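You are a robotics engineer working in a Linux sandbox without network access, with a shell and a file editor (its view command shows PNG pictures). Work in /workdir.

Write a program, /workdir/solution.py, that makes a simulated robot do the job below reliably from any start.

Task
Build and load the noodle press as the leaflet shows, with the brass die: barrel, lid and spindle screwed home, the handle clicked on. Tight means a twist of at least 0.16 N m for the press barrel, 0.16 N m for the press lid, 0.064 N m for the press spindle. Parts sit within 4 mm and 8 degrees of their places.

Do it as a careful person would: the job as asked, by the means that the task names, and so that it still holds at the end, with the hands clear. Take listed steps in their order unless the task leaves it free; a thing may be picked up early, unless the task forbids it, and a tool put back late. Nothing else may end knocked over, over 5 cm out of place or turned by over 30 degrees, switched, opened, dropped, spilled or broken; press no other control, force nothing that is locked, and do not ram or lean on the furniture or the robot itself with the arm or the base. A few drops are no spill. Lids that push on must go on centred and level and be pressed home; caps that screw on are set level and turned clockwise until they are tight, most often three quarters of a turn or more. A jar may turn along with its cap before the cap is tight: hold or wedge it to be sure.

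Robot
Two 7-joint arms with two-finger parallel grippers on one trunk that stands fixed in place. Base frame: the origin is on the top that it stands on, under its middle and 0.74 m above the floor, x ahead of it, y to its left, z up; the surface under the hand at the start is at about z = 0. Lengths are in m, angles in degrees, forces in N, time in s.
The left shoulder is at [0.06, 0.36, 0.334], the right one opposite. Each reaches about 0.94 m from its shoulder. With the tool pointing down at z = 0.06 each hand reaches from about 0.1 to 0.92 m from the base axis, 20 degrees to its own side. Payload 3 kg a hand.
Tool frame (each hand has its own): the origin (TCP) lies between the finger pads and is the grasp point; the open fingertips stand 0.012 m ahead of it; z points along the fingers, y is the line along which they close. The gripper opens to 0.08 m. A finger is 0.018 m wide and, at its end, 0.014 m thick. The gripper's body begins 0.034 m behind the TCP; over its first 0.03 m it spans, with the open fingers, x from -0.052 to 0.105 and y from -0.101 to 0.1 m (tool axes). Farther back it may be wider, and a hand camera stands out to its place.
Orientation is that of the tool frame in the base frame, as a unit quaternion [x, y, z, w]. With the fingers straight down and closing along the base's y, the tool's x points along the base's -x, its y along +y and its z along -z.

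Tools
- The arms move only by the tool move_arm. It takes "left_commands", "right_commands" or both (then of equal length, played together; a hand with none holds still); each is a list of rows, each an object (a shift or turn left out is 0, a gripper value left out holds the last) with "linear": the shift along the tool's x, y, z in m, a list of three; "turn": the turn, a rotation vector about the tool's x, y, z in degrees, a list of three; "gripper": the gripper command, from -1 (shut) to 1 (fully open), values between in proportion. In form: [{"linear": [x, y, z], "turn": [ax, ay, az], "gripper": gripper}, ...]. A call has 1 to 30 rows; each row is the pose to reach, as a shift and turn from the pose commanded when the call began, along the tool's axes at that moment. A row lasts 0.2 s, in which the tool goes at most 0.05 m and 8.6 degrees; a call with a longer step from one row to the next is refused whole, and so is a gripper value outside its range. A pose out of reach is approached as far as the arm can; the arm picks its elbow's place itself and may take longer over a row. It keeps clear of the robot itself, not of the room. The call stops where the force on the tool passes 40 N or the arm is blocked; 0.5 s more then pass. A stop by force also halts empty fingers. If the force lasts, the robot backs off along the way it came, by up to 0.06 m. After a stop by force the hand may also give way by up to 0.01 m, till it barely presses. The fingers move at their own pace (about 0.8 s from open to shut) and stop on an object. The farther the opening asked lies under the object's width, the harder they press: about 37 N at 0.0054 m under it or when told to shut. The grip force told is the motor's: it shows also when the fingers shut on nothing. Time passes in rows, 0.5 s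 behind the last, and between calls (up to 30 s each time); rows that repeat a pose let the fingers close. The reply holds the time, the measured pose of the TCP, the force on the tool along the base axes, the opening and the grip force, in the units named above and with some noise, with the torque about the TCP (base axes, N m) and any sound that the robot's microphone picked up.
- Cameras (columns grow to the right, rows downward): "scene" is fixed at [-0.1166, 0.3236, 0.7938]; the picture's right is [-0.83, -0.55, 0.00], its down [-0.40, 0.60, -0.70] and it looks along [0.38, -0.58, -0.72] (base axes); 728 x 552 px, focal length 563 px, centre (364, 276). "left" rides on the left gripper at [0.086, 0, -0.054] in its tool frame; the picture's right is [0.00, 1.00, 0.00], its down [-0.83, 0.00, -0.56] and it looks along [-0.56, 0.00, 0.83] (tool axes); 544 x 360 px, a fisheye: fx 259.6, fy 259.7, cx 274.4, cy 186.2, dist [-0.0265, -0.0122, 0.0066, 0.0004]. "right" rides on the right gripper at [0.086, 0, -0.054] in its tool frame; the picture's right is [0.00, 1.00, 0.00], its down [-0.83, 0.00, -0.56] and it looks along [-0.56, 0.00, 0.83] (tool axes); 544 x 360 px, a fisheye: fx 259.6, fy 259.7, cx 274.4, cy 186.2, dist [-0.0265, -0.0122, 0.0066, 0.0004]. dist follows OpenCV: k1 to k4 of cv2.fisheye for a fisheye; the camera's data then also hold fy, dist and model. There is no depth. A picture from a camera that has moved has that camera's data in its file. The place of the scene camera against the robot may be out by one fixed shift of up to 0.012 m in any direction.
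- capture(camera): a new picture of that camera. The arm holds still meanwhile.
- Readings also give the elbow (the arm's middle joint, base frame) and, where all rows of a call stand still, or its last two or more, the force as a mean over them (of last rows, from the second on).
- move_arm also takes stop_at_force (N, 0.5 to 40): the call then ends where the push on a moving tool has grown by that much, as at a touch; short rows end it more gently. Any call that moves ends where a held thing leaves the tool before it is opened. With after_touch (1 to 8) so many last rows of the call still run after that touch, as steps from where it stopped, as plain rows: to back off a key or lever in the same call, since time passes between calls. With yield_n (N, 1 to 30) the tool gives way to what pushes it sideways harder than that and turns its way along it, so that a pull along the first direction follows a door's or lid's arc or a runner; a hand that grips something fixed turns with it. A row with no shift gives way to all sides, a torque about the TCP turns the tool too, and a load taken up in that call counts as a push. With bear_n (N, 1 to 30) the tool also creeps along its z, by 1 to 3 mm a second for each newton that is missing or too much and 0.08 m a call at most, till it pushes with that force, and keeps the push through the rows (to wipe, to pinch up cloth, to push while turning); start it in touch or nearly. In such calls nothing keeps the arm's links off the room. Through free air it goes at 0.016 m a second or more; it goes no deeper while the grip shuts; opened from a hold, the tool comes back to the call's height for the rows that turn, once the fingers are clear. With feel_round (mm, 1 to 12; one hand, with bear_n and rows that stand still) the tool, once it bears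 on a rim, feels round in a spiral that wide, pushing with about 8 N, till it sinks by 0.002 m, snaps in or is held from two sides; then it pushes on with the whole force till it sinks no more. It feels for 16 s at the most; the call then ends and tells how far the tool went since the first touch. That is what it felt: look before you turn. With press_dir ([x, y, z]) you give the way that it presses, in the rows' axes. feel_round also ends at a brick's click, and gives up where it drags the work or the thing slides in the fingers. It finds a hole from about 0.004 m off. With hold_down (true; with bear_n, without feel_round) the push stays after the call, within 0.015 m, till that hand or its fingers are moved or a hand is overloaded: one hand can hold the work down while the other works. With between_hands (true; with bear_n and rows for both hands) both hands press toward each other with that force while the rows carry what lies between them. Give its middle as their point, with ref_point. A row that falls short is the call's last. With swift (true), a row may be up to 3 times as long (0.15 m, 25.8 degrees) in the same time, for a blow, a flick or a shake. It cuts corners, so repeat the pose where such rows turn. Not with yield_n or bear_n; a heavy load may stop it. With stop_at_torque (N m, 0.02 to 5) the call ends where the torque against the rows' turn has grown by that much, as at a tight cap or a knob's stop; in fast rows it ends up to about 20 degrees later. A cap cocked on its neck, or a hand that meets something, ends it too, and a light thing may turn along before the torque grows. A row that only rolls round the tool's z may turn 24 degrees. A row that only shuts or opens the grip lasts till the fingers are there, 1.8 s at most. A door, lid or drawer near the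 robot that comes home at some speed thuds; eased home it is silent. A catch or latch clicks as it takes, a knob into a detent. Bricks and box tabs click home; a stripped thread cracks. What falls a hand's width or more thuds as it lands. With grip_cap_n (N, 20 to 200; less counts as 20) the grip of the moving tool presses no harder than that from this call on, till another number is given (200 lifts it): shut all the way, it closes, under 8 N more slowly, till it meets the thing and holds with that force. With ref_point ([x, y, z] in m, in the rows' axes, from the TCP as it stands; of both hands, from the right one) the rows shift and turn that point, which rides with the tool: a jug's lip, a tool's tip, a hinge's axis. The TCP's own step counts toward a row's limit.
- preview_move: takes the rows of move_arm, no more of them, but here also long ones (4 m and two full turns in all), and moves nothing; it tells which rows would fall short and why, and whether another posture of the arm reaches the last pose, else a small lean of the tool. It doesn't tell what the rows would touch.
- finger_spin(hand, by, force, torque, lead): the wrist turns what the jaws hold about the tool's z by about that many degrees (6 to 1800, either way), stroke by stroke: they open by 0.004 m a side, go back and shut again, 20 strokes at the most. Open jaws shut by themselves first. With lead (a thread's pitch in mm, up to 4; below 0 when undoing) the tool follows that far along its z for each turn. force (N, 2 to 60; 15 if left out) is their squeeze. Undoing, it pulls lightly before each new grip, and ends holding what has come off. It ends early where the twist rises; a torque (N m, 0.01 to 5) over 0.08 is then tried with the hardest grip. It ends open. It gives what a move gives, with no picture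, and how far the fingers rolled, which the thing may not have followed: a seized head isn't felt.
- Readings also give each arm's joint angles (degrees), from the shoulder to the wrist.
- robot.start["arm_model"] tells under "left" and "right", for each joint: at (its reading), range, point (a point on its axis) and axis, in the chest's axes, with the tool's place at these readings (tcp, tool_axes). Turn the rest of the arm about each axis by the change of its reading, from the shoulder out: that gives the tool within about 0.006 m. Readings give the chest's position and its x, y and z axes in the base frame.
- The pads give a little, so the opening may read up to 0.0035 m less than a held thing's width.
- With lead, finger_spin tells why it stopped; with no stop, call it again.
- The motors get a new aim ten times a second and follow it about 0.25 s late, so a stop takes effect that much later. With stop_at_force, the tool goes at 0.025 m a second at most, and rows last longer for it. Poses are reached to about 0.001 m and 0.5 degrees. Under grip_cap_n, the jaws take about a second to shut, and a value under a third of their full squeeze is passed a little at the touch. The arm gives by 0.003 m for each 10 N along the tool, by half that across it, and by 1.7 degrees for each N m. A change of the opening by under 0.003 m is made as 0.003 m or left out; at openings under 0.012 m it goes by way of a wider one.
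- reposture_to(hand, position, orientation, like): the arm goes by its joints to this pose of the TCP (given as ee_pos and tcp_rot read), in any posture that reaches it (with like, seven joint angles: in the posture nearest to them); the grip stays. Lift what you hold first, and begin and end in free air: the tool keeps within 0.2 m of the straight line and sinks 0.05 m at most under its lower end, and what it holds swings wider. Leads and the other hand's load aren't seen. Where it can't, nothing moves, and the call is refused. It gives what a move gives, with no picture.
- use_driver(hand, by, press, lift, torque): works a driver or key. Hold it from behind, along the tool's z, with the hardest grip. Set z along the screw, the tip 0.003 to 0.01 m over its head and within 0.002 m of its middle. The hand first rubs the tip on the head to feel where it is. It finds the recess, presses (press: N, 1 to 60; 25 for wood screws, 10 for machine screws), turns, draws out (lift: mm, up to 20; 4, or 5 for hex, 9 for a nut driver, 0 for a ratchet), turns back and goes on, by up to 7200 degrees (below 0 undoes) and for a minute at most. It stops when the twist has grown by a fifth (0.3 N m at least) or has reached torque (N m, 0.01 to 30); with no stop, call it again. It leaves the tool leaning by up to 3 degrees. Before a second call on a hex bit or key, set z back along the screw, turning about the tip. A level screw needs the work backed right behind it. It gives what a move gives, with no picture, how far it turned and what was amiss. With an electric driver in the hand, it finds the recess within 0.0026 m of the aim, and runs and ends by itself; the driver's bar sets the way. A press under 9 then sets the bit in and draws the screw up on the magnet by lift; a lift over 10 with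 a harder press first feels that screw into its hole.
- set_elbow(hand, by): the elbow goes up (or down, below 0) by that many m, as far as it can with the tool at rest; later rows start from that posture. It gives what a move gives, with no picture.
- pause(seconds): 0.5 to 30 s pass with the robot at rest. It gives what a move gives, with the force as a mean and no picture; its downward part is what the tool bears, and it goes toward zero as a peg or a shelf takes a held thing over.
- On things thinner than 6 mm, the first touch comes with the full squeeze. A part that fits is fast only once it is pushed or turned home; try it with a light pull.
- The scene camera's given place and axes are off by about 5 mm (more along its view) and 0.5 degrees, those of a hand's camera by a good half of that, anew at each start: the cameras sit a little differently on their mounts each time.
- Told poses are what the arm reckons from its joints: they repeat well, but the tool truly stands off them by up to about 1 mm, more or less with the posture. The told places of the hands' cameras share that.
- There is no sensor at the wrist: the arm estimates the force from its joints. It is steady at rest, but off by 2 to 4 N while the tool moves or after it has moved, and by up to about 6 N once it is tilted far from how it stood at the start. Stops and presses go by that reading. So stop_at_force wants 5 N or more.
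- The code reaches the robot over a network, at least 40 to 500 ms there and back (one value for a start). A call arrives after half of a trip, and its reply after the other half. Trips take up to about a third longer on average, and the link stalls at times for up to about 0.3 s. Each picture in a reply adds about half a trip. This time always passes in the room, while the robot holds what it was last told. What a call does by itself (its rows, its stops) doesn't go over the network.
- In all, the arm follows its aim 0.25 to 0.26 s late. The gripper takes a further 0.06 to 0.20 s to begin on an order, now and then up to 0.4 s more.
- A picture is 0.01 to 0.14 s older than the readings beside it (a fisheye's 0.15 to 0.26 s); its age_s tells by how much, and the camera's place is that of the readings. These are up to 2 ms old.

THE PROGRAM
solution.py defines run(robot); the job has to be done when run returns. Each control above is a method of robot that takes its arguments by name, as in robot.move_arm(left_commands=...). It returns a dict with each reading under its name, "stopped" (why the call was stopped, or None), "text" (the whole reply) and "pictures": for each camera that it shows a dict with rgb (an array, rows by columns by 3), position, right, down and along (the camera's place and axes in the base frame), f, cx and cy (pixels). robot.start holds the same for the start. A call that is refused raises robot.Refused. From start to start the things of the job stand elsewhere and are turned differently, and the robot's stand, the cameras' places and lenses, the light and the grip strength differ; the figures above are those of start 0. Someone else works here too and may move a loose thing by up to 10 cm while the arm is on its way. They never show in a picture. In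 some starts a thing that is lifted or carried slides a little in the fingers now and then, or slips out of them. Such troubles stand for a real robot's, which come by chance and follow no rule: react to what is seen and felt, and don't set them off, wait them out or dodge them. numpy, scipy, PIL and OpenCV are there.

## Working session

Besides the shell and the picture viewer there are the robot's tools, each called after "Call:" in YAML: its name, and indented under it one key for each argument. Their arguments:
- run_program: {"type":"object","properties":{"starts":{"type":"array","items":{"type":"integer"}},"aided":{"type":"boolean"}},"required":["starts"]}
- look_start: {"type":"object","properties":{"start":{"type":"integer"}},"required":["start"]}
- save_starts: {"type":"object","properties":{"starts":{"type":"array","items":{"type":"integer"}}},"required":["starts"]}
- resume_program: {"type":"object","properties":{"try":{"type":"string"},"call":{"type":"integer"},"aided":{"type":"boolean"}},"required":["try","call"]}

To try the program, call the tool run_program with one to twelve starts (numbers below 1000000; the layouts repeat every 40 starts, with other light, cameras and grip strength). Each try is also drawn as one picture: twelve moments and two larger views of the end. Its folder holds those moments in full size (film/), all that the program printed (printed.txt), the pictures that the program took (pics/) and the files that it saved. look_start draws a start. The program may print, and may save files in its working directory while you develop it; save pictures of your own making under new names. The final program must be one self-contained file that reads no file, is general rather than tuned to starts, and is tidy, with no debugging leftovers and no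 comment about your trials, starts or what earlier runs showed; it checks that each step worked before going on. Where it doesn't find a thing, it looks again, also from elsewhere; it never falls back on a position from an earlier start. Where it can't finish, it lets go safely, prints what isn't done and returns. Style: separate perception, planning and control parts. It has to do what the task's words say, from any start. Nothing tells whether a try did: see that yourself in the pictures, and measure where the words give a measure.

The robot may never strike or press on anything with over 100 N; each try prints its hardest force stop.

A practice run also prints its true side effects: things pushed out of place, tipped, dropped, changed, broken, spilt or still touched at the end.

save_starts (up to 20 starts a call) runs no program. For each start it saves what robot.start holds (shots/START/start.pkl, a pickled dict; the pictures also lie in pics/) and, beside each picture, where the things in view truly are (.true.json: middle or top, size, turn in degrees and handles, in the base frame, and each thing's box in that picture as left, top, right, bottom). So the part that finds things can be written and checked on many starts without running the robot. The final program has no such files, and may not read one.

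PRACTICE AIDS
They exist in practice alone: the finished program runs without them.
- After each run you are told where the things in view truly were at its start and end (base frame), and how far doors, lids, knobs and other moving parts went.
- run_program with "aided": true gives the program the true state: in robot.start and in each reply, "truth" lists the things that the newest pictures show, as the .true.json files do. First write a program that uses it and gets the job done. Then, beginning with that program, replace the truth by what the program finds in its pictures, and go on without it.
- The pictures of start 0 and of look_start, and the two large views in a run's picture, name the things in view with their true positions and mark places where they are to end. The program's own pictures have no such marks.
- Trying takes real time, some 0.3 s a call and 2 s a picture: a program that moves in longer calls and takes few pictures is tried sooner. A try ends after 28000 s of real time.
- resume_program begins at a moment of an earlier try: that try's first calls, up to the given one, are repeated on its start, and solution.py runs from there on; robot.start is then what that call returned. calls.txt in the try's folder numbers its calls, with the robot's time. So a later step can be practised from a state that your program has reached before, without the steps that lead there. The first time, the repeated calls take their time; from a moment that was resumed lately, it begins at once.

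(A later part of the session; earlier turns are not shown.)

```bash
cd /workdir; ls; wc -l src/*.py; cat src/c_plan.py
```

```text
dev
pics
runs
shots
solution.py
src
src_041
start0
trace.txt
v
  269 src/a_base.py
  260 src/b1_view.py
  253 src/b2_find.py
  500 src/c_plan.py
  292 src/d_control.py
  435 src/e_job.py
 2009 total

# =============================================================================================
# Planning
# =============================================================================================

class Kinematics:
    """One arm's forward and inverse kinematics, for stacks of poses, from the robot's model."""

    def __init__(self, start, name):
        model, chest = start["arm_model"][name], np.array(start["chest position"])
        self.side = 1 if name == "left" else -1
        self.at, self.limits = np.array(model["at"]), np.array(model["range"])
        self.points = np.array(model["point"]) + chest
        self.axes = unit(np.array(model["axis"]))
        self.tool = frame(np.array(model["tcp"]) + chest,
                          Rotation.from_matrix(np.array(model["tool_axes"]).T).as_matrix())
        self.shoulder = self.points[0]
        across = self.shoulder * (1, -1, 1)
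        self.other_shoulder = Cone(tuple(across - 0.148 * Y), tuple(across + 0.148 * Y), 0.08, 0.08)

    def chain(self, joints):
        """The tool's poses, and a point on and the direction of every joint's axis."""
        pose = np.tile(np.eye(4), (len(joints), 1, 1))
        points, axes = [], []
        for angle, point, axis in zip((joints - self.at).T, self.points, self.axes):
            points.append(pose[:, :3, :3] @ point + pose[:, :3, 3])
            axes.append(pose[:, :3, :3] @ axis)
            step = np.tile(np.eye(4), (len(joints), 1, 1))
            step[:, :3, :3] = turn(angle[:, None] * axis, 1.0)
            step[:, :3, 3] = point - step[:, :3, :3] @ point
            pose = pose @ step
        return pose @ self.tool, np.stack(points, 1), np.stack(axes, 1)

    def tools(self, joints):
        return self.chain(np.asarray(joints))[0]

    def solve(self, targets):
        """Joint angles with the elbow up, and how far (degrees) they keep from their limits.

        The margin is below zero where a target is out of reach.
        """
        bearing = heading(targets[:, :3, 3] - self.shoulder)
        yaw = heading(np.cross(targets[:, :3, 1], UP))
        joints = np.tile([0.0, 10.0, 0.0, 125.0, 0.0, 45.0, 0.0], (len(targets), 1))
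        joints[:, 0] = -self.side * bearing
        middle = self.limits[6].mean()
        joints[:, 6] = middle + wrap(self.side * (yaw - bearing) - middle)
        for _ in range(22):
            tool, points, axes = self.chain(joints)
            twist = targets[:, :3, :3] @ np.swapaxes(tool[:, :3, :3], 1, 2)
            error = np.hstack([targets[:, :3, 3] - tool[:, :3, 3],
                               0.2 * Rotation.from_matrix(twist).as_rotvec()])
            levers = np.cross(axes, tool[:, None, :3, 3] - points)
            jacobian = np.concatenate([levers, 0.2 * axes], axis=2)
            drift = np.zeros_like(joints)
            drift[:, 2] = -0.5 * np.radians(joints[:, 2])
            gram = np.swapaxes(jacobian, 1, 2) @ jacobian + 1e-5 * np.eye(6)
            wanted = error - np.einsum("nji,nj->ni", jacobian, drift)
            step = drift + (jacobian @ np.linalg.solve(gram, wanted[..., None]))[..., 0]
            joints = np.clip(joints + np.clip(np.degrees(step), -20, 20), *self.limits.T)
        margin = np.minimum(joints - self.limits[:, 0], self.limits[:, 1] - joints)
        margin[:, 3] = np.minimum(3 * margin[:, 3], joints[:, 3] - 40)
        return joints, np.where(np.linalg.norm(error, axis=1) < 1e-3, margin.min(axis=1), -1.0)

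    def posture(self, target):
        return self.solve(target[None])[0][0]

    def links(self, joints):
        """Points along the upper arm, the forearm and the wrist."""
        tool, points, _ = self.chain(joints)
        wrist = tool[:, :3, 3] - 0.207 * tool[:, :3, 2]
        shoulder, elbow, forearm_end = points[:, 0], points[:, 3], points[:, 5]
        along = [shoulder + t * (elbow - shoulder) for t in (0, 0.33, 0.67, 1)]
        along += [elbow + t * (forearm_end - elbow) for t in (0.25, 0.5, 0.75, 1)]
        return np.stack(along + [wrist], 1)


HAND_BODY = np.vstack([
    box_points((-0.018, 0.018), np.linspace(-0.1, 0.1, 15), (-0.034,)),
    box_points((-0.023, 0.023), np.linspace(-0.102, 0.102, 9), (-0.06, -0.11)),
    box_points((0.0,), (-0.102, 0.102), (-0.034, -0.06, -0.085, -0.14)),
    box_points((-0.053, -0.035), (-0.018, 0, 0.018), (-0.043, -0.063, -0.083)),
    box_points((0.075,), (-0.017, 0, 0.017), (-0.058, -0.08)),
    box_points((0.094,), (-0.017, 0, 0.017), (-0.047, -0.083)),
    box_points((0.109,), (-0.017, 0, 0.017), (-0.068,)),
    box_points((0.04, 0.058), (-0.008, 0.008), (-0.075,)),
    drum(0.046, -0.19, -0.11).surface(rings=3, around=10),
])
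LINK_RADIUS = 0.065
CAMERA_PLACE, CAMERA_SIGHT = np.array([0.086, 0, -0.054]), np.array([-0.56, 0, 0.83])


def finger_points(opening):
    """Points on the outside of both fingers, in the tool's frame."""
    finger = np.vstack([box_points((-0.009, 0, 0.009), (0.0, 0.014), (FINGERTIP, 0.0)),
                        box_points((-0.011, 0.011), (0.021, 0.027), (-0.014, -0.024))])
    finger[:, 1] += opening / 2
    return np.vstack([finger, finger * (1, -1, 1)])


def hand_points(opening):
    return np.vstack([HAND_BODY, finger_points(opening)])


def clearance_from(cones, points):
    """For each group of points (the last but one axis), the room to the nearest cone."""
    room = np.full(points.shape[:-2], 0.2)
    low, high = points.reshape(-1, 3).min(axis=0), points.reshape(-1, 3).max(axis=0)
    for cone in cones:
        reach = max(cone.start_radius, cone.end_radius) + 0.1
        ends = np.array([cone.start, cone.end])
        if np.all(ends.max(axis=0) + reach > low) and np.all(ends.min(axis=0) - reach < high):
            room = np.minimum(room, cone.clearance(points).min(axis=-1))
    return room


class Scene:
    """What is known of the table: the robot's own feet, the things of the job, and clutter."""

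    def __init__(self, shoulders):
        self.fixed = [drum(0.052, 0, 0.045), Cone((0.012, 0, 0.04), (-0.15, 0, 0.9), 0.036, 0.036),
                      Cone((-0.1, 0, 0.095), (0.072, 0, 0.095), 0.034, 0.034)]
        for x, y, _ in shoulders:
            self.fixed += [drum(0.107, 0, 0.16, at=(x, y)), drum(0.08, 0.16, 0.42, at=(x, y))]
        self.things = {}
        self.press = ["stand"]
        self.clutter = None

    def on_axis(self, height, yaw=0.0):
        """An upright pose on the press's axis."""
        return frame((*self.things["stand"][:2, 3], height), turn(UP, yaw))

    def mount(self, name, pose):
        """Note that a part now sits on the press, as high and turned as in `pose`."""
        height = PARTS[name].home if name == "dough" else pose[2, 3]
        self.things[name] = self.on_axis(height, heading(pose[:3, 0]))
        self.press.append(name)

    def cones(self, names):
        return [cone for name in names if name in self.things
                for cone in cones_of(name, self.things[name])]

    def clearance(self, points, without=()):
        """For each group of points, the room to the nearest obstacle other than the table."""
        cones = self.fixed + self.cones(name for name in self.things if name not in without)
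        if self.clutter is None:
            unknown = points[..., 2] - Clutter.TALLEST
        else:
            unknown = self.clutter.clearance(points)
        return np.minimum(clearance_from(cones, points), unknown.min(axis=-1))


@dataclass(frozen=True)
class Part:
    """How a part is held and where it goes.  The last heights are those of its underside."""
    width: float        # between the fingers
    bare: float         # the length of its lower end that the fingers leave free
    middles: tuple      # where along its axis it may be taken when it lies on its side
    wobble: float       # the tilt from which it still settles upright on the table
    rim: float          # where it would catch on the rim of what takes it
    seat: float         # where the hand lets go of it
    home: float         # where it ends
    push: float         # the force with which it is set in
    pitch: float = 0.0  # of its thread, in millimetres
    torque: float = 0.0

    @property
    def thread(self):
        """The turn that takes it from its seat home."""
        return 360 * 1000 * (self.seat - self.home) / self.pitch


PARTS = {
    "die": Part(0.044, 0.006, (0.007,), 35, 0.072, 0.067, 0.067, 10),
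    "barrel": Part(0.051, 0.063, (0.074, 0.058, 0.042), 8, 0.081, 0.068, 0.062, 7, 3, 0.4),
    "dough": Part(0.040, 0.046, (0.042, 0.030), 4, 0.154, 0.110, 0.081, 6),
    "piston": Part(0.044, 0.011, (0.013,), 25, 0.154, 0.144, 0.141, 10),
    "lid": Part(0.058, 0.008, (0.015,), 25, 0.154, 0.149, 0.143, 7, 3, 0.4),
    "spindle": Part(0.020, 0.068, (0.079,), 0, 0.180, 0.179, 0.167, 6, 4, 0.2),
    "handle": Part(0.026, 0.004, (), 42, 0.267, 0.254, 0.253, 14),
}
HANDLE_YAW = 90.0
STARTING_TURN = 150


@dataclass
class Grasp:
    arm: object
    name: str
    tool: np.ndarray
    in_hand: np.ndarray
    opening: float
    cost: float
    view: View = None   # of the part in the fingers, before it was lifted

    @property
    def style(self):
        """What all grasps share that hold a part in the same way but for a turn about its axis."""
        axis, place = self.in_hand[:3, 2], self.in_hand[:3, 3]
        return (self.arm.name, self.name, *np.rint(20 * axis), *np.rint(500 * place))


@dataclass
class Transfer:
    """One grasp and where it takes the part: onto the press, or to another pose on the table."""
    grasp: Grasp
    goal: np.ndarray
    to_press: bool


class Planner:
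    """Chooses arms, grasps, viewpoints and routes that keep clear of everything in the scene."""

    LEAST_ROOM = 0.003
    LEAST_MARGIN = 4.0
    HOVER = 0.06
    DRAG_OPENING = 0.018
    HEIGHTS = np.arange(0.03, 0.43, 0.01)
    OPEN = np.array([0.42, 0.2])   # a place where the left arm has room all round

    def __init__(self, scene, arms):
        self.scene, self.arms = scene, arms
        self.failures = []   # tool poses at which taking a part has not worked

    @staticmethod
    def burden(arm):
        """The points of the hand and of what it holds, and the name of that."""
        points, grasp = hand_points(arm.gap), arm.grasp
        if grasp is None:
            return points, ()
        return np.vstack([points, apply(grasp.in_hand, surface_of(grasp.name))]), (grasp.name,)

    def room(self, arm, tools, joints, points, without=()):
        """At each pose: the room around these points of the hand and around the arm, and the
        height of the lowest of them."""
        points, links = apply(tools, points), arm.kinematics.links(joints)[:, 5:]
        hand, rest = (np.minimum(self.scene.clearance(each, without),
                                 clearance_from([arm.kinematics.other_shoulder], each))
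                      for each in (points, links))
        return (np.minimum(hand, rest - LINK_RADIUS + 0.02),
                np.minimum(points[..., 2].min(axis=1), links[..., 2].min(axis=1) - LINK_RADIUS))

    def rate(self, arm, tools, points, without=(), hover=HOVER):
        """The cost of working at each pose and of coming down to it; infinite where unfit."""
        costs = np.full(len(tools), np.inf)
        placed = apply(tools, points)
        fit = np.flatnonzero((placed[..., 2].min(axis=1) > 0.0015)
                             & (self.scene.clearance(placed, without) > self.LEAST_ROOM))
        if len(fit):
            stages = np.concatenate([tools[fit], shifted(tools[fit], hover * UP)])
            joints, margin = arm.kinematics.solve(stages)
            room, lowest = self.room(arm, stages, joints, points, without)
            margin, room, lowest = (values.reshape(2, -1).min(axis=0)
                                    for values in (margin, room, lowest))
            lean = np.arccos(np.clip(-tools[fit, 2, 2], -1, 1))
            elbow, wrist = joints[:len(fit), [3, 6]].T
            cost = (0.012 / np.clip(room, 1e-4, 0.03) + 12 / np.clip(margin, 0.01, 30)
                    + np.abs(wrist + 45) / 500 + np.maximum(elbow - 145, 0) / 50 + lean * (1 + lean))
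            good = (room > self.LEAST_ROOM) & (margin > self.LEAST_MARGIN) & (lowest > 0.0015)
            costs[fit[good]] = cost[good]
        return costs

    def viewpoint(self, arm, target, reach, yaw, lean=0.0, spread=180):
        """The fit pose nearest to this yaw and lean whose camera sees `target` from `reach` away."""
        choices = np.array([(swing, tip) for swing in range(-spread, spread + 1, 15)
                            for tip in (0, -15, 15, -30, 30)])
        tools = np.array([frame(target, hand_axes(yaw + swing, lean + tip))
                          @ frame(-CAMERA_PLACE - reach * CAMERA_SIGHT) for swing, tip in choices])
        costs = self.rate(arm, tools, hand_points(arm.gap), hover=0.01)
        costs += np.abs(choices) @ (1 / 60, 1 / 12)
        return tools[np.argmin(costs)] if np.isfinite(costs.min()) else None

    def grasp_poses(self, name, pose, step):
        """Tool poses that take a part, at every `step` degrees of the hand's yaw and lean."""
        part, axis = PARTS[name], pose[:3, 2]
        leans = np.arange(-60, 61, step)
        if name == "handle" and axis[2] < 0.7:
            return [frame(apply(pose, (along, 0, 0.0125)),
                          turn(pose[:3, 0], roll) @ hand_axes(heading(pose[:3, 0]) + flip, lean))
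                    for along in (0.03, -0.03) for flip in (0, 180) for roll in (0, 10, -10)
                    for lean in (0, 20, -20)]
        if abs(axis[2]) < 0.7:
            return [frame(apply(pose, along * UP), hand_axes(heading(axis) + flip, lean))
                    for along in part.middles for flip in (0, 180) for lean in leans]
        yaws = {"handle": (0, 180), "spindle": range(0, 360, 60)}.get(name, np.arange(0, 360, step))
        poses = []
        for lean in leans[np.abs(leans) <= 45]:
            dip = apply(frame(axes=hand_axes(0, lean)), finger_points(0))[:, 2].min()
            along = part.bare - dip if axis[2] > 0 else min(0.014, KINDS[name].height / 2)
            poses += [frame(apply(pose, along * UP), hand_axes(heading(pose[:3, 0]) + yaw, lean))
                      for yaw in yaws]
        return poses

    def grasps(self, name, pose, step=15, spares=(0.018, 0.010)):
        """The fit grasps on a part at `pose`: the best of each style, the best first."""
        found = []
        for spare in spares:
            opening = min(PARTS[name].width + spare, 0.08)
            tools = np.array(self.grasp_poses(name, pose, step))
            lowest = apply(tools, finger_points(opening))[..., 2].min(axis=1)
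            tools[:, 2, 3] += np.maximum(0.0025 - lowest, 0)
            tools = tools[clearance_from(cones_of(name, pose), apply(tools, HAND_BODY)) > 0.001]
            doubts = [sum(2 * alike(tool, failure, 0.012, 20) for failure in self.failures)
                      for tool in tools]
            for arm in self.arms:
                costs = self.rate(arm, tools, hand_points(opening), (name,)) + 0.012 / spare + doubts
                found += [Grasp(arm, name, tool, np.linalg.inv(tool) @ pose, opening, cost)
                          for tool, cost in zip(tools, costs) if np.isfinite(cost)]
        styles = {}
        for grasp in sorted(found, key=lambda grasp: grasp.cost):
            styles.setdefault(grasp.style, grasp)
        return list(styles.values())

    def seat(self, grasp):
        """The best pose on the press for a part that is held this way, and its cost."""
        name, part, yaws = grasp.name, PARTS[grasp.name], np.arange(0, 360, 15)
        poses = np.array([self.scene.on_axis(part.seat, yaw) for yaw in yaws])
        tools = poses @ np.linalg.inv(grasp.in_hand)
        costs = self.rate(grasp.arm, tools, hand_points(part.width + 0.012), [*self.scene.press, name],
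                          hover=part.rim - part.seat + 0.03)
        press = self.scene.cones(self.scene.press)
        costs[clearance_from(press, apply(tools, finger_points(part.width))) < 0.0002] = np.inf
        costs[clearance_from(press, apply(tools, HAND_BODY)) < 0.005] = np.inf
        if name == "spindle":
            costs = np.max([np.roll(costs, ahead) for ahead in range(STARTING_TURN // 15 + 2)], 0)
        if name == "handle":
            costs += np.abs(wrap(yaws - HANDLE_YAW, 180)) / 30
        return poses[np.argmin(costs)], costs.min()

    def from_above(self, name, arms):
        """An arm and an upright tool pose for it that takes a part where it sits on the press."""
        pose = self.scene.things[name]
        height = max(pose[2, 3], PARTS[name].rim - 0.04) + PARTS[name].bare + FINGERTIP
        yaws = heading(pose[:3, 0]) + np.arange(0, 360, 180 if name == "handle" else 15)
        choices = []
        for rank, arm in enumerate(arms):
            tools = np.array([frame(self.scene.on_axis(height)[:3, 3], hand_axes(yaw)) for yaw in yaws])
            costs = self.rate(arm, tools, hand_points(0.08), self.scene.press, hover=0.05)
            costs += 0.5 * rank + np.array([angle_between(tool, arm.aim) for tool in tools]) / 1000
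            choices.append((costs.min(), rank, arm, tools[np.argmin(costs)]))
        cost, _, arm, tool = min(choices)
        if not np.isfinite(cost):
            raise Trouble(f"neither hand gets at the {name} on the press")
        return arm, tool

    def straight_to_press(self, grasps):
        """The best transfer with one of these grasps that ends on the press, or None."""
        best, least = None, np.inf
        for grasp in grasps:
            if grasp.cost + 0.8 < least:
                goal, cost = self.seat(grasp)
                if grasp.cost + cost < least:
                    best, least = Transfer(grasp, goal, True), grasp.cost + cost
        return best

    def spots(self, name, near, count=8):
        """Places on the bare table with much room around them, the best first."""
        places = box_points(np.arange(0.16, 0.56, 0.02), np.arange(-0.5, 0.51, 0.02), (0.008,))
        places = places[self.scene.clutter.bare(places)]
        room = self.scene.clearance(places[:, None], (name,))
        merit = np.where(room > 0.045, np.minimum(room, 0.13), -np.inf)
        merit -= 0.04 * np.linalg.norm(places - near, axis=1)
        chosen = []
        while len(chosen) < count and np.isfinite(merit.max()):
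            chosen.append(places[np.argmax(merit)])
            merit[np.linalg.norm(places - chosen[-1], axis=1) < 0.09] = -np.inf
        return chosen

    def attitudes(self, grasp):
        """Ways to tip the held part and let go, each as: how many quarter turns from upright it
        then rests, its axes when let go, its axes at rest, and a cost."""
        name, pose = grasp.name, grasp.tool @ grasp.in_hand
        pivot = pose[:3, 0] if name == "handle" else grasp.tool[:3, 1]
        now = np.degrees(np.arctan2(np.cross(UP, pose[:3, 2]) @ pivot, pose[2, 2]))
        for rest in KINDS[name].rests:
            wobble = PARTS[name].wobble if rest == 0 or name == "handle" else 6
            for angle in {wrap(rest), wrap(-rest)}:
                swing = wrap(angle - now)
                if abs(swing) < 100 and rest < abs(now) + 20:
                    for short in np.unique(np.linspace(0, wobble * (abs(swing) > 45), 4)):
                        yield (round(rest / 90), turn(pivot, swing - np.sign(swing) * short)
                               @ pose[:3, :3], turn(pivot, swing) @ pose[:3, :3], short / 15)

    def lay_downs(self, grasp, spots):
        """Fit ways to set the held part on these spots, each as: its quarter turns from upright,
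        a cost, its pose when let go, and its pose at rest."""
        name, yaws, ways = grasp.name, range(0, 360, 30), []
        points = np.vstack([hand_points(grasp.opening), apply(grasp.in_hand, surface_of(name))])
        for quarters, held, settled, penalty in self.attitudes(grasp):
            poses = np.array([on_table(name, turn(UP, yaw) @ held, spot)
                              for spot in spots for yaw in yaws])
            tools = poses @ np.linalg.inv(grasp.in_hand)
            drop = max(0.003 - apply(tools[0], hand_points(grasp.opening))[:, 2].min(), 0)
            if drop > 0.0006 * PARTS[name].wobble:
                continue
            costs = self.rate(grasp.arm, shifted(tools, (drop + 0.002) * UP), points, (name,))
            for index, row in enumerate(costs.reshape(len(spots), -1)):
                pose = shifted(poses[index * len(yaws) + np.argmin(row)], drop * UP)
                rest = on_table(name, pose[:3, :3] @ held.T @ settled, spots[index])
                ways.append((quarters, row.min() + penalty + 100 * drop + 0.1 * index, pose, rest))
        return sorted((way for way in ways if np.isfinite(way[1])), key=lambda way: way[:2])

    def sweeps(self, name, shifts):
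        """Which of these shifts a part can make from where it is without running into anything."""
        skin = apply(self.scene.things[name], surface_of(name))
        room = self.scene.clearance(skin + np.linspace(0, 1, 9)[:, None, None, None] * shifts[:, None], (name,))
        return np.all(room > np.minimum(room[0] - 0.003, 0.002), axis=0)

    def transfer(self, name):
        """The next move that brings a part on toward the press, or None if it can't be taken."""
        pose = self.scene.things[name]
        if not self.sweeps(name, 0.1 * UP[None])[0]:
            return None
        spots = self.spots(name, pose[:3, 3])
        for options in ({}, {"step": 5, "spares": (0.007,)}):
            grasps = self.grasps(name, pose, **options)
            direct = self.straight_to_press(grasps)
            if direct:
                return direct
            ways = [(quarters, grasp.cost + cost, Transfer(grasp, goal, False), rest)
                    for grasp in grasps[:16]
                    for quarters, cost, goal, rest in self.lay_downs(grasp, spots)[:6]]
            for quarters, _, transfer, rest in sorted(ways, key=lambda way: way[:2])[:12]:
                if 0 < quarters < round(tilt_of(pose) / 90) or self.straight_to_press(
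                        self.grasps(name, rest, spares=(0.018,))):
                    return transfer
        return None

    def drag(self, name):
        """How to draw a hemmed-in part into the open with the fingertips on its top: an arm, the
        tool's pose, and the shift."""
        pose = self.scene.things[name]
        skin = apply(pose, surface_of(name))
        top = np.append(middle_of(name, pose)[:2], skin[:, 2].max())
        shifts = np.array([reach * level(way) for way in range(0, 360, 30) for reach in (0.03, 0.06)])
        stances = np.array([(swing, lean) for swing in range(0, 360, 30)
                            for lean in (0, 20, -20, 35, -35, 50, -50)])
        lengthwise = heading(pose[:3, 2 if tilt_of(pose) > 45 else 0])
        hands = np.array([frame(top, hand_axes(lengthwise + swing, lean)) @ frame(-FINGERTIP * UP)
                          for swing, lean in stances])
        points = hand_points(self.DRAG_OPENING)
        hands[:, 2, 3] += top[2] - apply(hands, points[len(HAND_BODY):])[..., 2].min(axis=1)
        askew = 2.0 * (stances[:, 0] % 180 > 0) * (45 < tilt_of(pose) < 135)
        starts = [self.rate(arm, hands, points, (name,)) + askew for arm in self.arms]
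        best, least = None, np.inf
        for shift in shifts[self.sweeps(name, shifts)]:
            end_room = self.scene.clearance(skin + shift, (name,))
            after = [grasp.cost for grasp in self.grasps(name, shifted(pose, shift), spares=(0.018,))]
            for arm, start in zip(self.arms, starts):
                costs = start + self.rate(arm, shifted(hands, shift), points, (name,))
                cost = costs.min() + min(after, default=10) - 30 * min(end_room, 0.05)
                if cost < least:
                    best, least = (arm, hands[np.argmin(costs)], shift), cost
        if best is None:
            raise Trouble(f"the {name} can't be taken where it lies")
        return best

    def ascent(self, arm, pose):
        """The postures on a straight way up from a pose, at each of HEIGHTS or as high as the arm
        gets.  The way slants out toward the open if there is no getting up otherwise."""
        rises = np.maximum(self.HEIGHTS - pose[2, 3], 0)[:, None]
        outward = unit(np.append(self.OPEN * (1, arm.side) - pose[:2, 3], 0))
        best, highest = None, -np.inf
        for slant in (0.0, 0.6, 1.5):
            tools = shifted(np.tile(pose, (len(rises), 1, 1)), rises * (UP + slant * outward))
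            joints, margin = arm.kinematics.solve(tools)
            room, _ = self.room(arm, tools, joints, *self.burden(arm))
            free = np.cumprod((margin > 1) & (room > min(room[0] - 0.001, self.LEAST_ROOM))).sum()
            if free and tools[free - 1, 2, 3] > highest + 0.03:
                best, highest = joints[np.minimum(np.arange(len(joints)), free - 1)], tools[free - 1, 2, 3]
            if highest > 0.24:
                break
        return best

    def route(self, arm, goal):
        """Up, across and down to `goal`, as low as is safe: the postures that begin and end the
        way across, or None if there is no free way."""
        firsts, lasts = self.ascent(arm, arm.aim), self.ascent(arm, goal)
        if lasts is None:
            return None
        if firsts is None or np.abs(firsts[0] - arm.joints)[[4, 6]].max() > 150:
            firsts = [arm.joints] * len(lasts)
        best, most = None, -np.inf
        for first, last in zip(firsts[::3], lasts[::3]):
            joints = np.linspace(first, last, 24)
            room = np.minimum(*self.room(arm, arm.kinematics.tools(joints), joints, *self.burden(arm)))
            wanted = min(0.03, room[0] - 0.002, room[-1] - 0.002)
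            score = min(room.min() - wanted, 0) + min(room.min() - 0.02, 0)
            if score > most + 1e-4 and room.min() > min(room[0] - 0.001, self.LEAST_ROOM):
                best, most = (first, last), score
            if score == 0:
                break
        return best

    def staging(self, arm, pose):
        """A pose high up in the open, if possible near this one and turned like it."""
        places = np.linspace((*pose[:2, 3], 0.4), (*self.OPEN * (1, arm.side), 0.4), 5)
        tools = np.array([frame(place, axes) for axes in (pose[:3, :3], hand_axes(0)) for place in places])
        costs = self.rate(arm, tools, *self.burden(arm), hover=0.0)
        return tools[np.argmin(costs + np.arange(len(tools)) / 5)]
```

```bash
cd /workdir; cat src/d_control.py
```

```text
# =============================================================================================
# Control
# =============================================================================================

class Link:
    """The robot, with its latest readings."""

    def __init__(self, robot):
        self.robot = robot
        self.readings = dict(robot.start)

    def call(self, tool, **arguments):
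        try:
            reply = getattr(self.robot, tool)(**arguments)
        except self.robot.Refused as refusal:
            raise Trouble(f"{tool} was refused: {refusal}") from None
        if "left_ee_pos" in reply:
            self.readings = reply
        return reply


def eased(steps):
    """Fractions of a way that takes `steps` full steps, with shorter ones at both ends."""
    count = int(np.ceil(steps)) + 2
    speeds = np.minimum(1.0, (np.minimum(np.arange(count), np.arange(count)[::-1]) + 1) / 3)
    return np.cumsum(speeds) / speeds.sum()


def straight_path(start, goal, step=0.04, turn_step=7.5):
    swing = Rotation.from_matrix(start[:3, :3].T @ goal[:3, :3]).as_rotvec(degrees=True)
    steps = max(distance(start, goal) / step, np.linalg.norm(swing) / turn_step)
    return [frame((1 - t) * start[:3, 3] + t * goal[:3, 3], start[:3, :3] @ turn(swing, t))
            for t in eased(steps)]


class Arm:
    """One arm with its hand and camera.  Keeps track of the pose that it was last told to hold."""

    ROWS_PER_CALL = 30
    PARKED = np.array([0.0, -30.0, -90.0, 110.0, -30.0, 70.0, -45.0])

    def __init__(self, link, name):
        self.link, self.name = link, name
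        self.kinematics = Kinematics(link.robot.start, name)
        self.side = self.kinematics.side
        self.eye = Eye()
        self.grasp = None
        self.aim = self.pose
        self.parked = False

    def reading(self, key):
        return self.link.readings[f"{self.name}_{key}"]

    @property
    def pose(self):
        return frame(self.reading("ee_pos"), Rotation.from_quat(self.reading("tcp_rot")).as_matrix())

    @property
    def joints(self):
        return np.array(self.reading("joint angles"))

    @property
    def gap(self):
        return self.reading("finger_gap")

    def holds(self):
        """Whether the fingers press on something; a light squeeze may not show in every reading."""
        for _ in range(3):
            if self.gap > 0.008 and self.reading("finger_force") > 0.5:
                return True
            self.link.call("pause", seconds=0.5)
        return False

    def check_hold(self):
        if self.grasp and not self.holds():
            raise Trouble(f"the {self.grasp.name} slipped out of the fingers")

    def rows(self, poses):
        steps = np.linalg.inv(self.aim) @ np.asarray(poses)
        turns = Rotation.from_matrix(steps[:, :3, :3]).as_rotvec(degrees=True)
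        return [{"linear": step[:3, 3].tolist(), "turn": rotation.tolist()}
                for step, rotation in zip(steps, turns)]

    def send(self, rows, **options):
        return self.link.call("move_arm", **{f"{self.name}_commands": rows}, **options)

    def reaches(self, poses):
        """Whether the robot itself expects to get along these poses."""
        picks = np.unique(np.linspace(0, len(poses) - 1, self.ROWS_PER_CALL).round().astype(int))
        rows = self.rows(np.asarray(poses)[picks])
        return "fall short" not in self.link.call(
            "preview_move", **{f"{self.name}_commands": rows})["text"]

    def follow(self, poses, **options):
        """Go along the poses, one a row.  Returns why the arm stopped early, or None."""
        while len(poses):
            batch, poses = poses[:self.ROWS_PER_CALL], poses[self.ROWS_PER_CALL:]
            reply = self.send(self.rows(batch), **options)
            stopped, self.aim = reply["stopped"], np.array(batch[-1])
            if "out of reach" in reply["text"] and not alike(self.aim, self.pose, 0.003, 2):
                stopped = stopped or "the arm fell short"
            if stopped:
                self.aim = self.pose
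            self.check_hold()
            if stopped and "left the tool" in stopped:
                nearest = np.argmin([distance(pose, self.aim) + angle_between(pose, self.aim) / 200
                                     for pose in batch])
                poses = [*batch[nearest:], *poses]
            elif stopped:
                return stopped
        return None

    def glide(self, poses):
        """Go along the poses through free air, and come to rest."""
        stopped = self.follow([*poses, poses[-1]])
        if stopped:
            raise Trouble(f"the {self.name} arm did not get through: {stopped}")

    def move(self, goal, step=0.04):
        self.glide(straight_path(self.aim, goal, step))

    def move_exactly(self, goal):
        for _ in range(3):
            self.move(goal, 0.02)
            if alike(goal, self.pose, 0.0007, 0.7):
                return
            self.aim = self.pose

    def rise(self, height):
        self.move(shifted(self.aim, height * UP), 0.02)

    def back_off(self, height):
        """Rise by up to this height.  Returns whether the arm got there."""
        return not self.follow(straight_path(self.aim, shifted(self.aim, height * UP), 0.02))

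    def feel(self, height, force, step=0.001):
        """Go up or down to this height, unless the force grows first.  Returns whether it did."""
        start, way = self.aim, height - self.aim[2, 3]
        shares = np.linspace(0, 1, int(abs(way) / step) + 2)[1:]
        stopped = self.follow([shifted(start, share * way * UP) for share in (*shares, 1)],
                              stop_at_force=force)
        if stopped and "row's line" in stopped:
            self.aim = shifted(start, (self.pose[2, 3] - start[2, 3]) * UP)
        return bool(stopped)

    def descend(self, goal):
        """Come straight down to a pose from just above, with the fingers open."""
        self.move_exactly(shifted(goal, 0.045 * UP))
        if self.feel(goal[2, 3], 12, step=0.005):
            raise Trouble(f"the {self.name} hand met something on its way down")
        self.move_exactly(goal)

    def reposture(self, joints):
        goal = self.kinematics.tools([joints])[0]
        self.link.call("reposture_to", hand=self.name, position=goal[:3, 3].tolist(),
                       orientation=Rotation.from_matrix(goal[:3, :3]).as_quat().tolist(),
                       like=joints.tolist())
        self.aim = self.pose
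        self.check_hold()

    def swing(self, first, last):
        """The tool's poses as the arm swings from one posture to another, gently at both ends."""
        tools = self.kinematics.tools(np.linspace(first, last, 12))
        steps = 11 * max(max(distance(a, b) / 0.045, angle_between(a, b) / 7.5)
                         for a, b in zip(tools, tools[1:]))
        return self.kinematics.tools(first + np.append(0, eased(steps))[:, None] * (last - first))

    def open_to(self, opening):
        self.grasp = None
        self.send([{"gripper": float(np.clip(opening / 0.04 - 1, -1, 1))}])

    def grip(self, width):
        self.open_to(0.0)
        return self.holds() and abs(self.gap - width) < 0.0045

    def grip_softly(self, width):
        """Take hold of something that dents.

        Jaws that touch a thing close a little farther than asked, which is hold enough.  So they
        are asked for ever so slightly less each time, until that happens.
        """
        for opening in np.arange(width - 0.001, width - 0.006, -0.00025):
            self.open_to(width + 0.006)
            self.open_to(opening)
            if 0.001 < opening - self.gap < 0.0028:
                self.open_to(self.gap)
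                if self.holds():
                    return True
        return False

    def orbit(self, point, degrees, force):
        """Turn clockwise about the vertical through a point, pushing down all the while."""
        down = -self.aim[2, :3]
        rows = [{"turn": (angle * down).tolist()} for angle in np.linspace(0, degrees, 30)[1:]]
        self.send(rows, ref_point=apply(np.linalg.inv(self.aim), point).tolist(),
                  bear_n=force, press_dir=down.tolist())
        self.aim = self.pose
        self.check_hold()

    def feel_round(self, force):
        """Push down, and feel round in a spiral for the place where the tool sinks."""
        self.send([{}], bear_n=force, feel_round=4, press_dir=(-self.aim[2, :3]).tolist())
        self.aim = self.pose
        self.check_hold()

    def wipe(self, shift, force):
        """Shift the tool sideways, pushing down all the while."""
        rows = self.rows([shifted(self.aim, share * shift) for share in eased(20)])
        self.send(rows, bear_n=force, press_dir=(-self.aim[2, :3]).tolist())
        self.aim = self.pose

    def spin(self, degrees, pitch, torque):
        """Screw what is between the fingers, and raise the elbow, which sags with every stroke.
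        Returns whether it went tight."""
        self.grasp = None
        reply = self.link.call("finger_spin", hand=self.name, by=round(degrees), force=20,
                               lead=pitch, torque=torque)
        self.link.call("set_elbow", hand=self.name, by=0.2)
        self.aim = self.pose
        return "torque asked for" in (reply["stopped"] or "")

    def view(self):
        picture = self.link.call("capture", camera=self.name)["pictures"][self.name]
        return View(picture, self.eye, self.pose, self.gap)


class Mover:
    """Takes one hand at a time along planned routes, with the other arm folded out of the way."""

    SAFE_HEIGHT = 0.34

    def __init__(self, planner, arms):
        self.planner, self.arms = planner, arms

    @property
    def ready_first(self):
        """The arms, the one that is already out first."""
        return sorted(self.arms, key=lambda arm: arm.parked)

    @staticmethod
    def home(arm):
        return frame((0.42, 0.44 * arm.side, 0.36), hand_axes(0))

    def travel(self, arm, goal):
        for other in self.arms:
            if other is not arm:
                self.park(other)
        if arm.parked:
            arm.reposture(arm.kinematics.posture(self.home(arm)))
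            arm.parked = False
        self.drive(arm, goal)

    def drive(self, arm, goal):
        """Go to a pose; where there is no direct way, by a change of posture high in the open."""
        if self.cross(arm, goal):
            return
        if not self.cross(arm, self.planner.staging(arm, arm.aim)):
            self.climb(arm)
        arm.reposture(arm.kinematics.posture(self.planner.staging(arm, goal)))
        if not self.cross(arm, goal):
            raise Trouble(f"there is no free way for the {arm.name} arm")

    def cross(self, arm, goal):
        """Go to a pose if there is a free way that the arm can follow.  Returns whether there is."""
        if alike(arm.aim, goal, 0.015, 10):
            way = straight_path(arm.aim, goal)
        else:
            postures = self.planner.route(arm, goal)
            if postures is None:
                return False
            across = arm.swing(*postures)
            way = [*straight_path(arm.aim, across[0]), *across[1:], *straight_path(across[-1], goal)]
        if not arm.reaches(way):
            return False
        arm.glide(way)
        return True

    def climb(self, arm):
        """Feel a way up from a tight spot: straight, along the fingers, or slanting toward home."""
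        for way in [UP, UP, -arm.aim[:3, 2], unit((self.home(arm) - arm.aim)[:3, 3])] * 2:
            if arm.aim[2, 3] < self.SAFE_HEIGHT:
                arm.follow(straight_path(arm.aim, shifted(arm.aim, 0.1 * way), 0.02), stop_at_force=15)
        if arm.aim[2, 3] < self.SAFE_HEIGHT - 0.1:
            raise Trouble(f"the {arm.name} arm does not get clear")

    def park(self, arm):
        if not arm.parked:
            self.drive(arm, self.home(arm))
            arm.reposture(arm.PARKED)
            arm.parked = True
```

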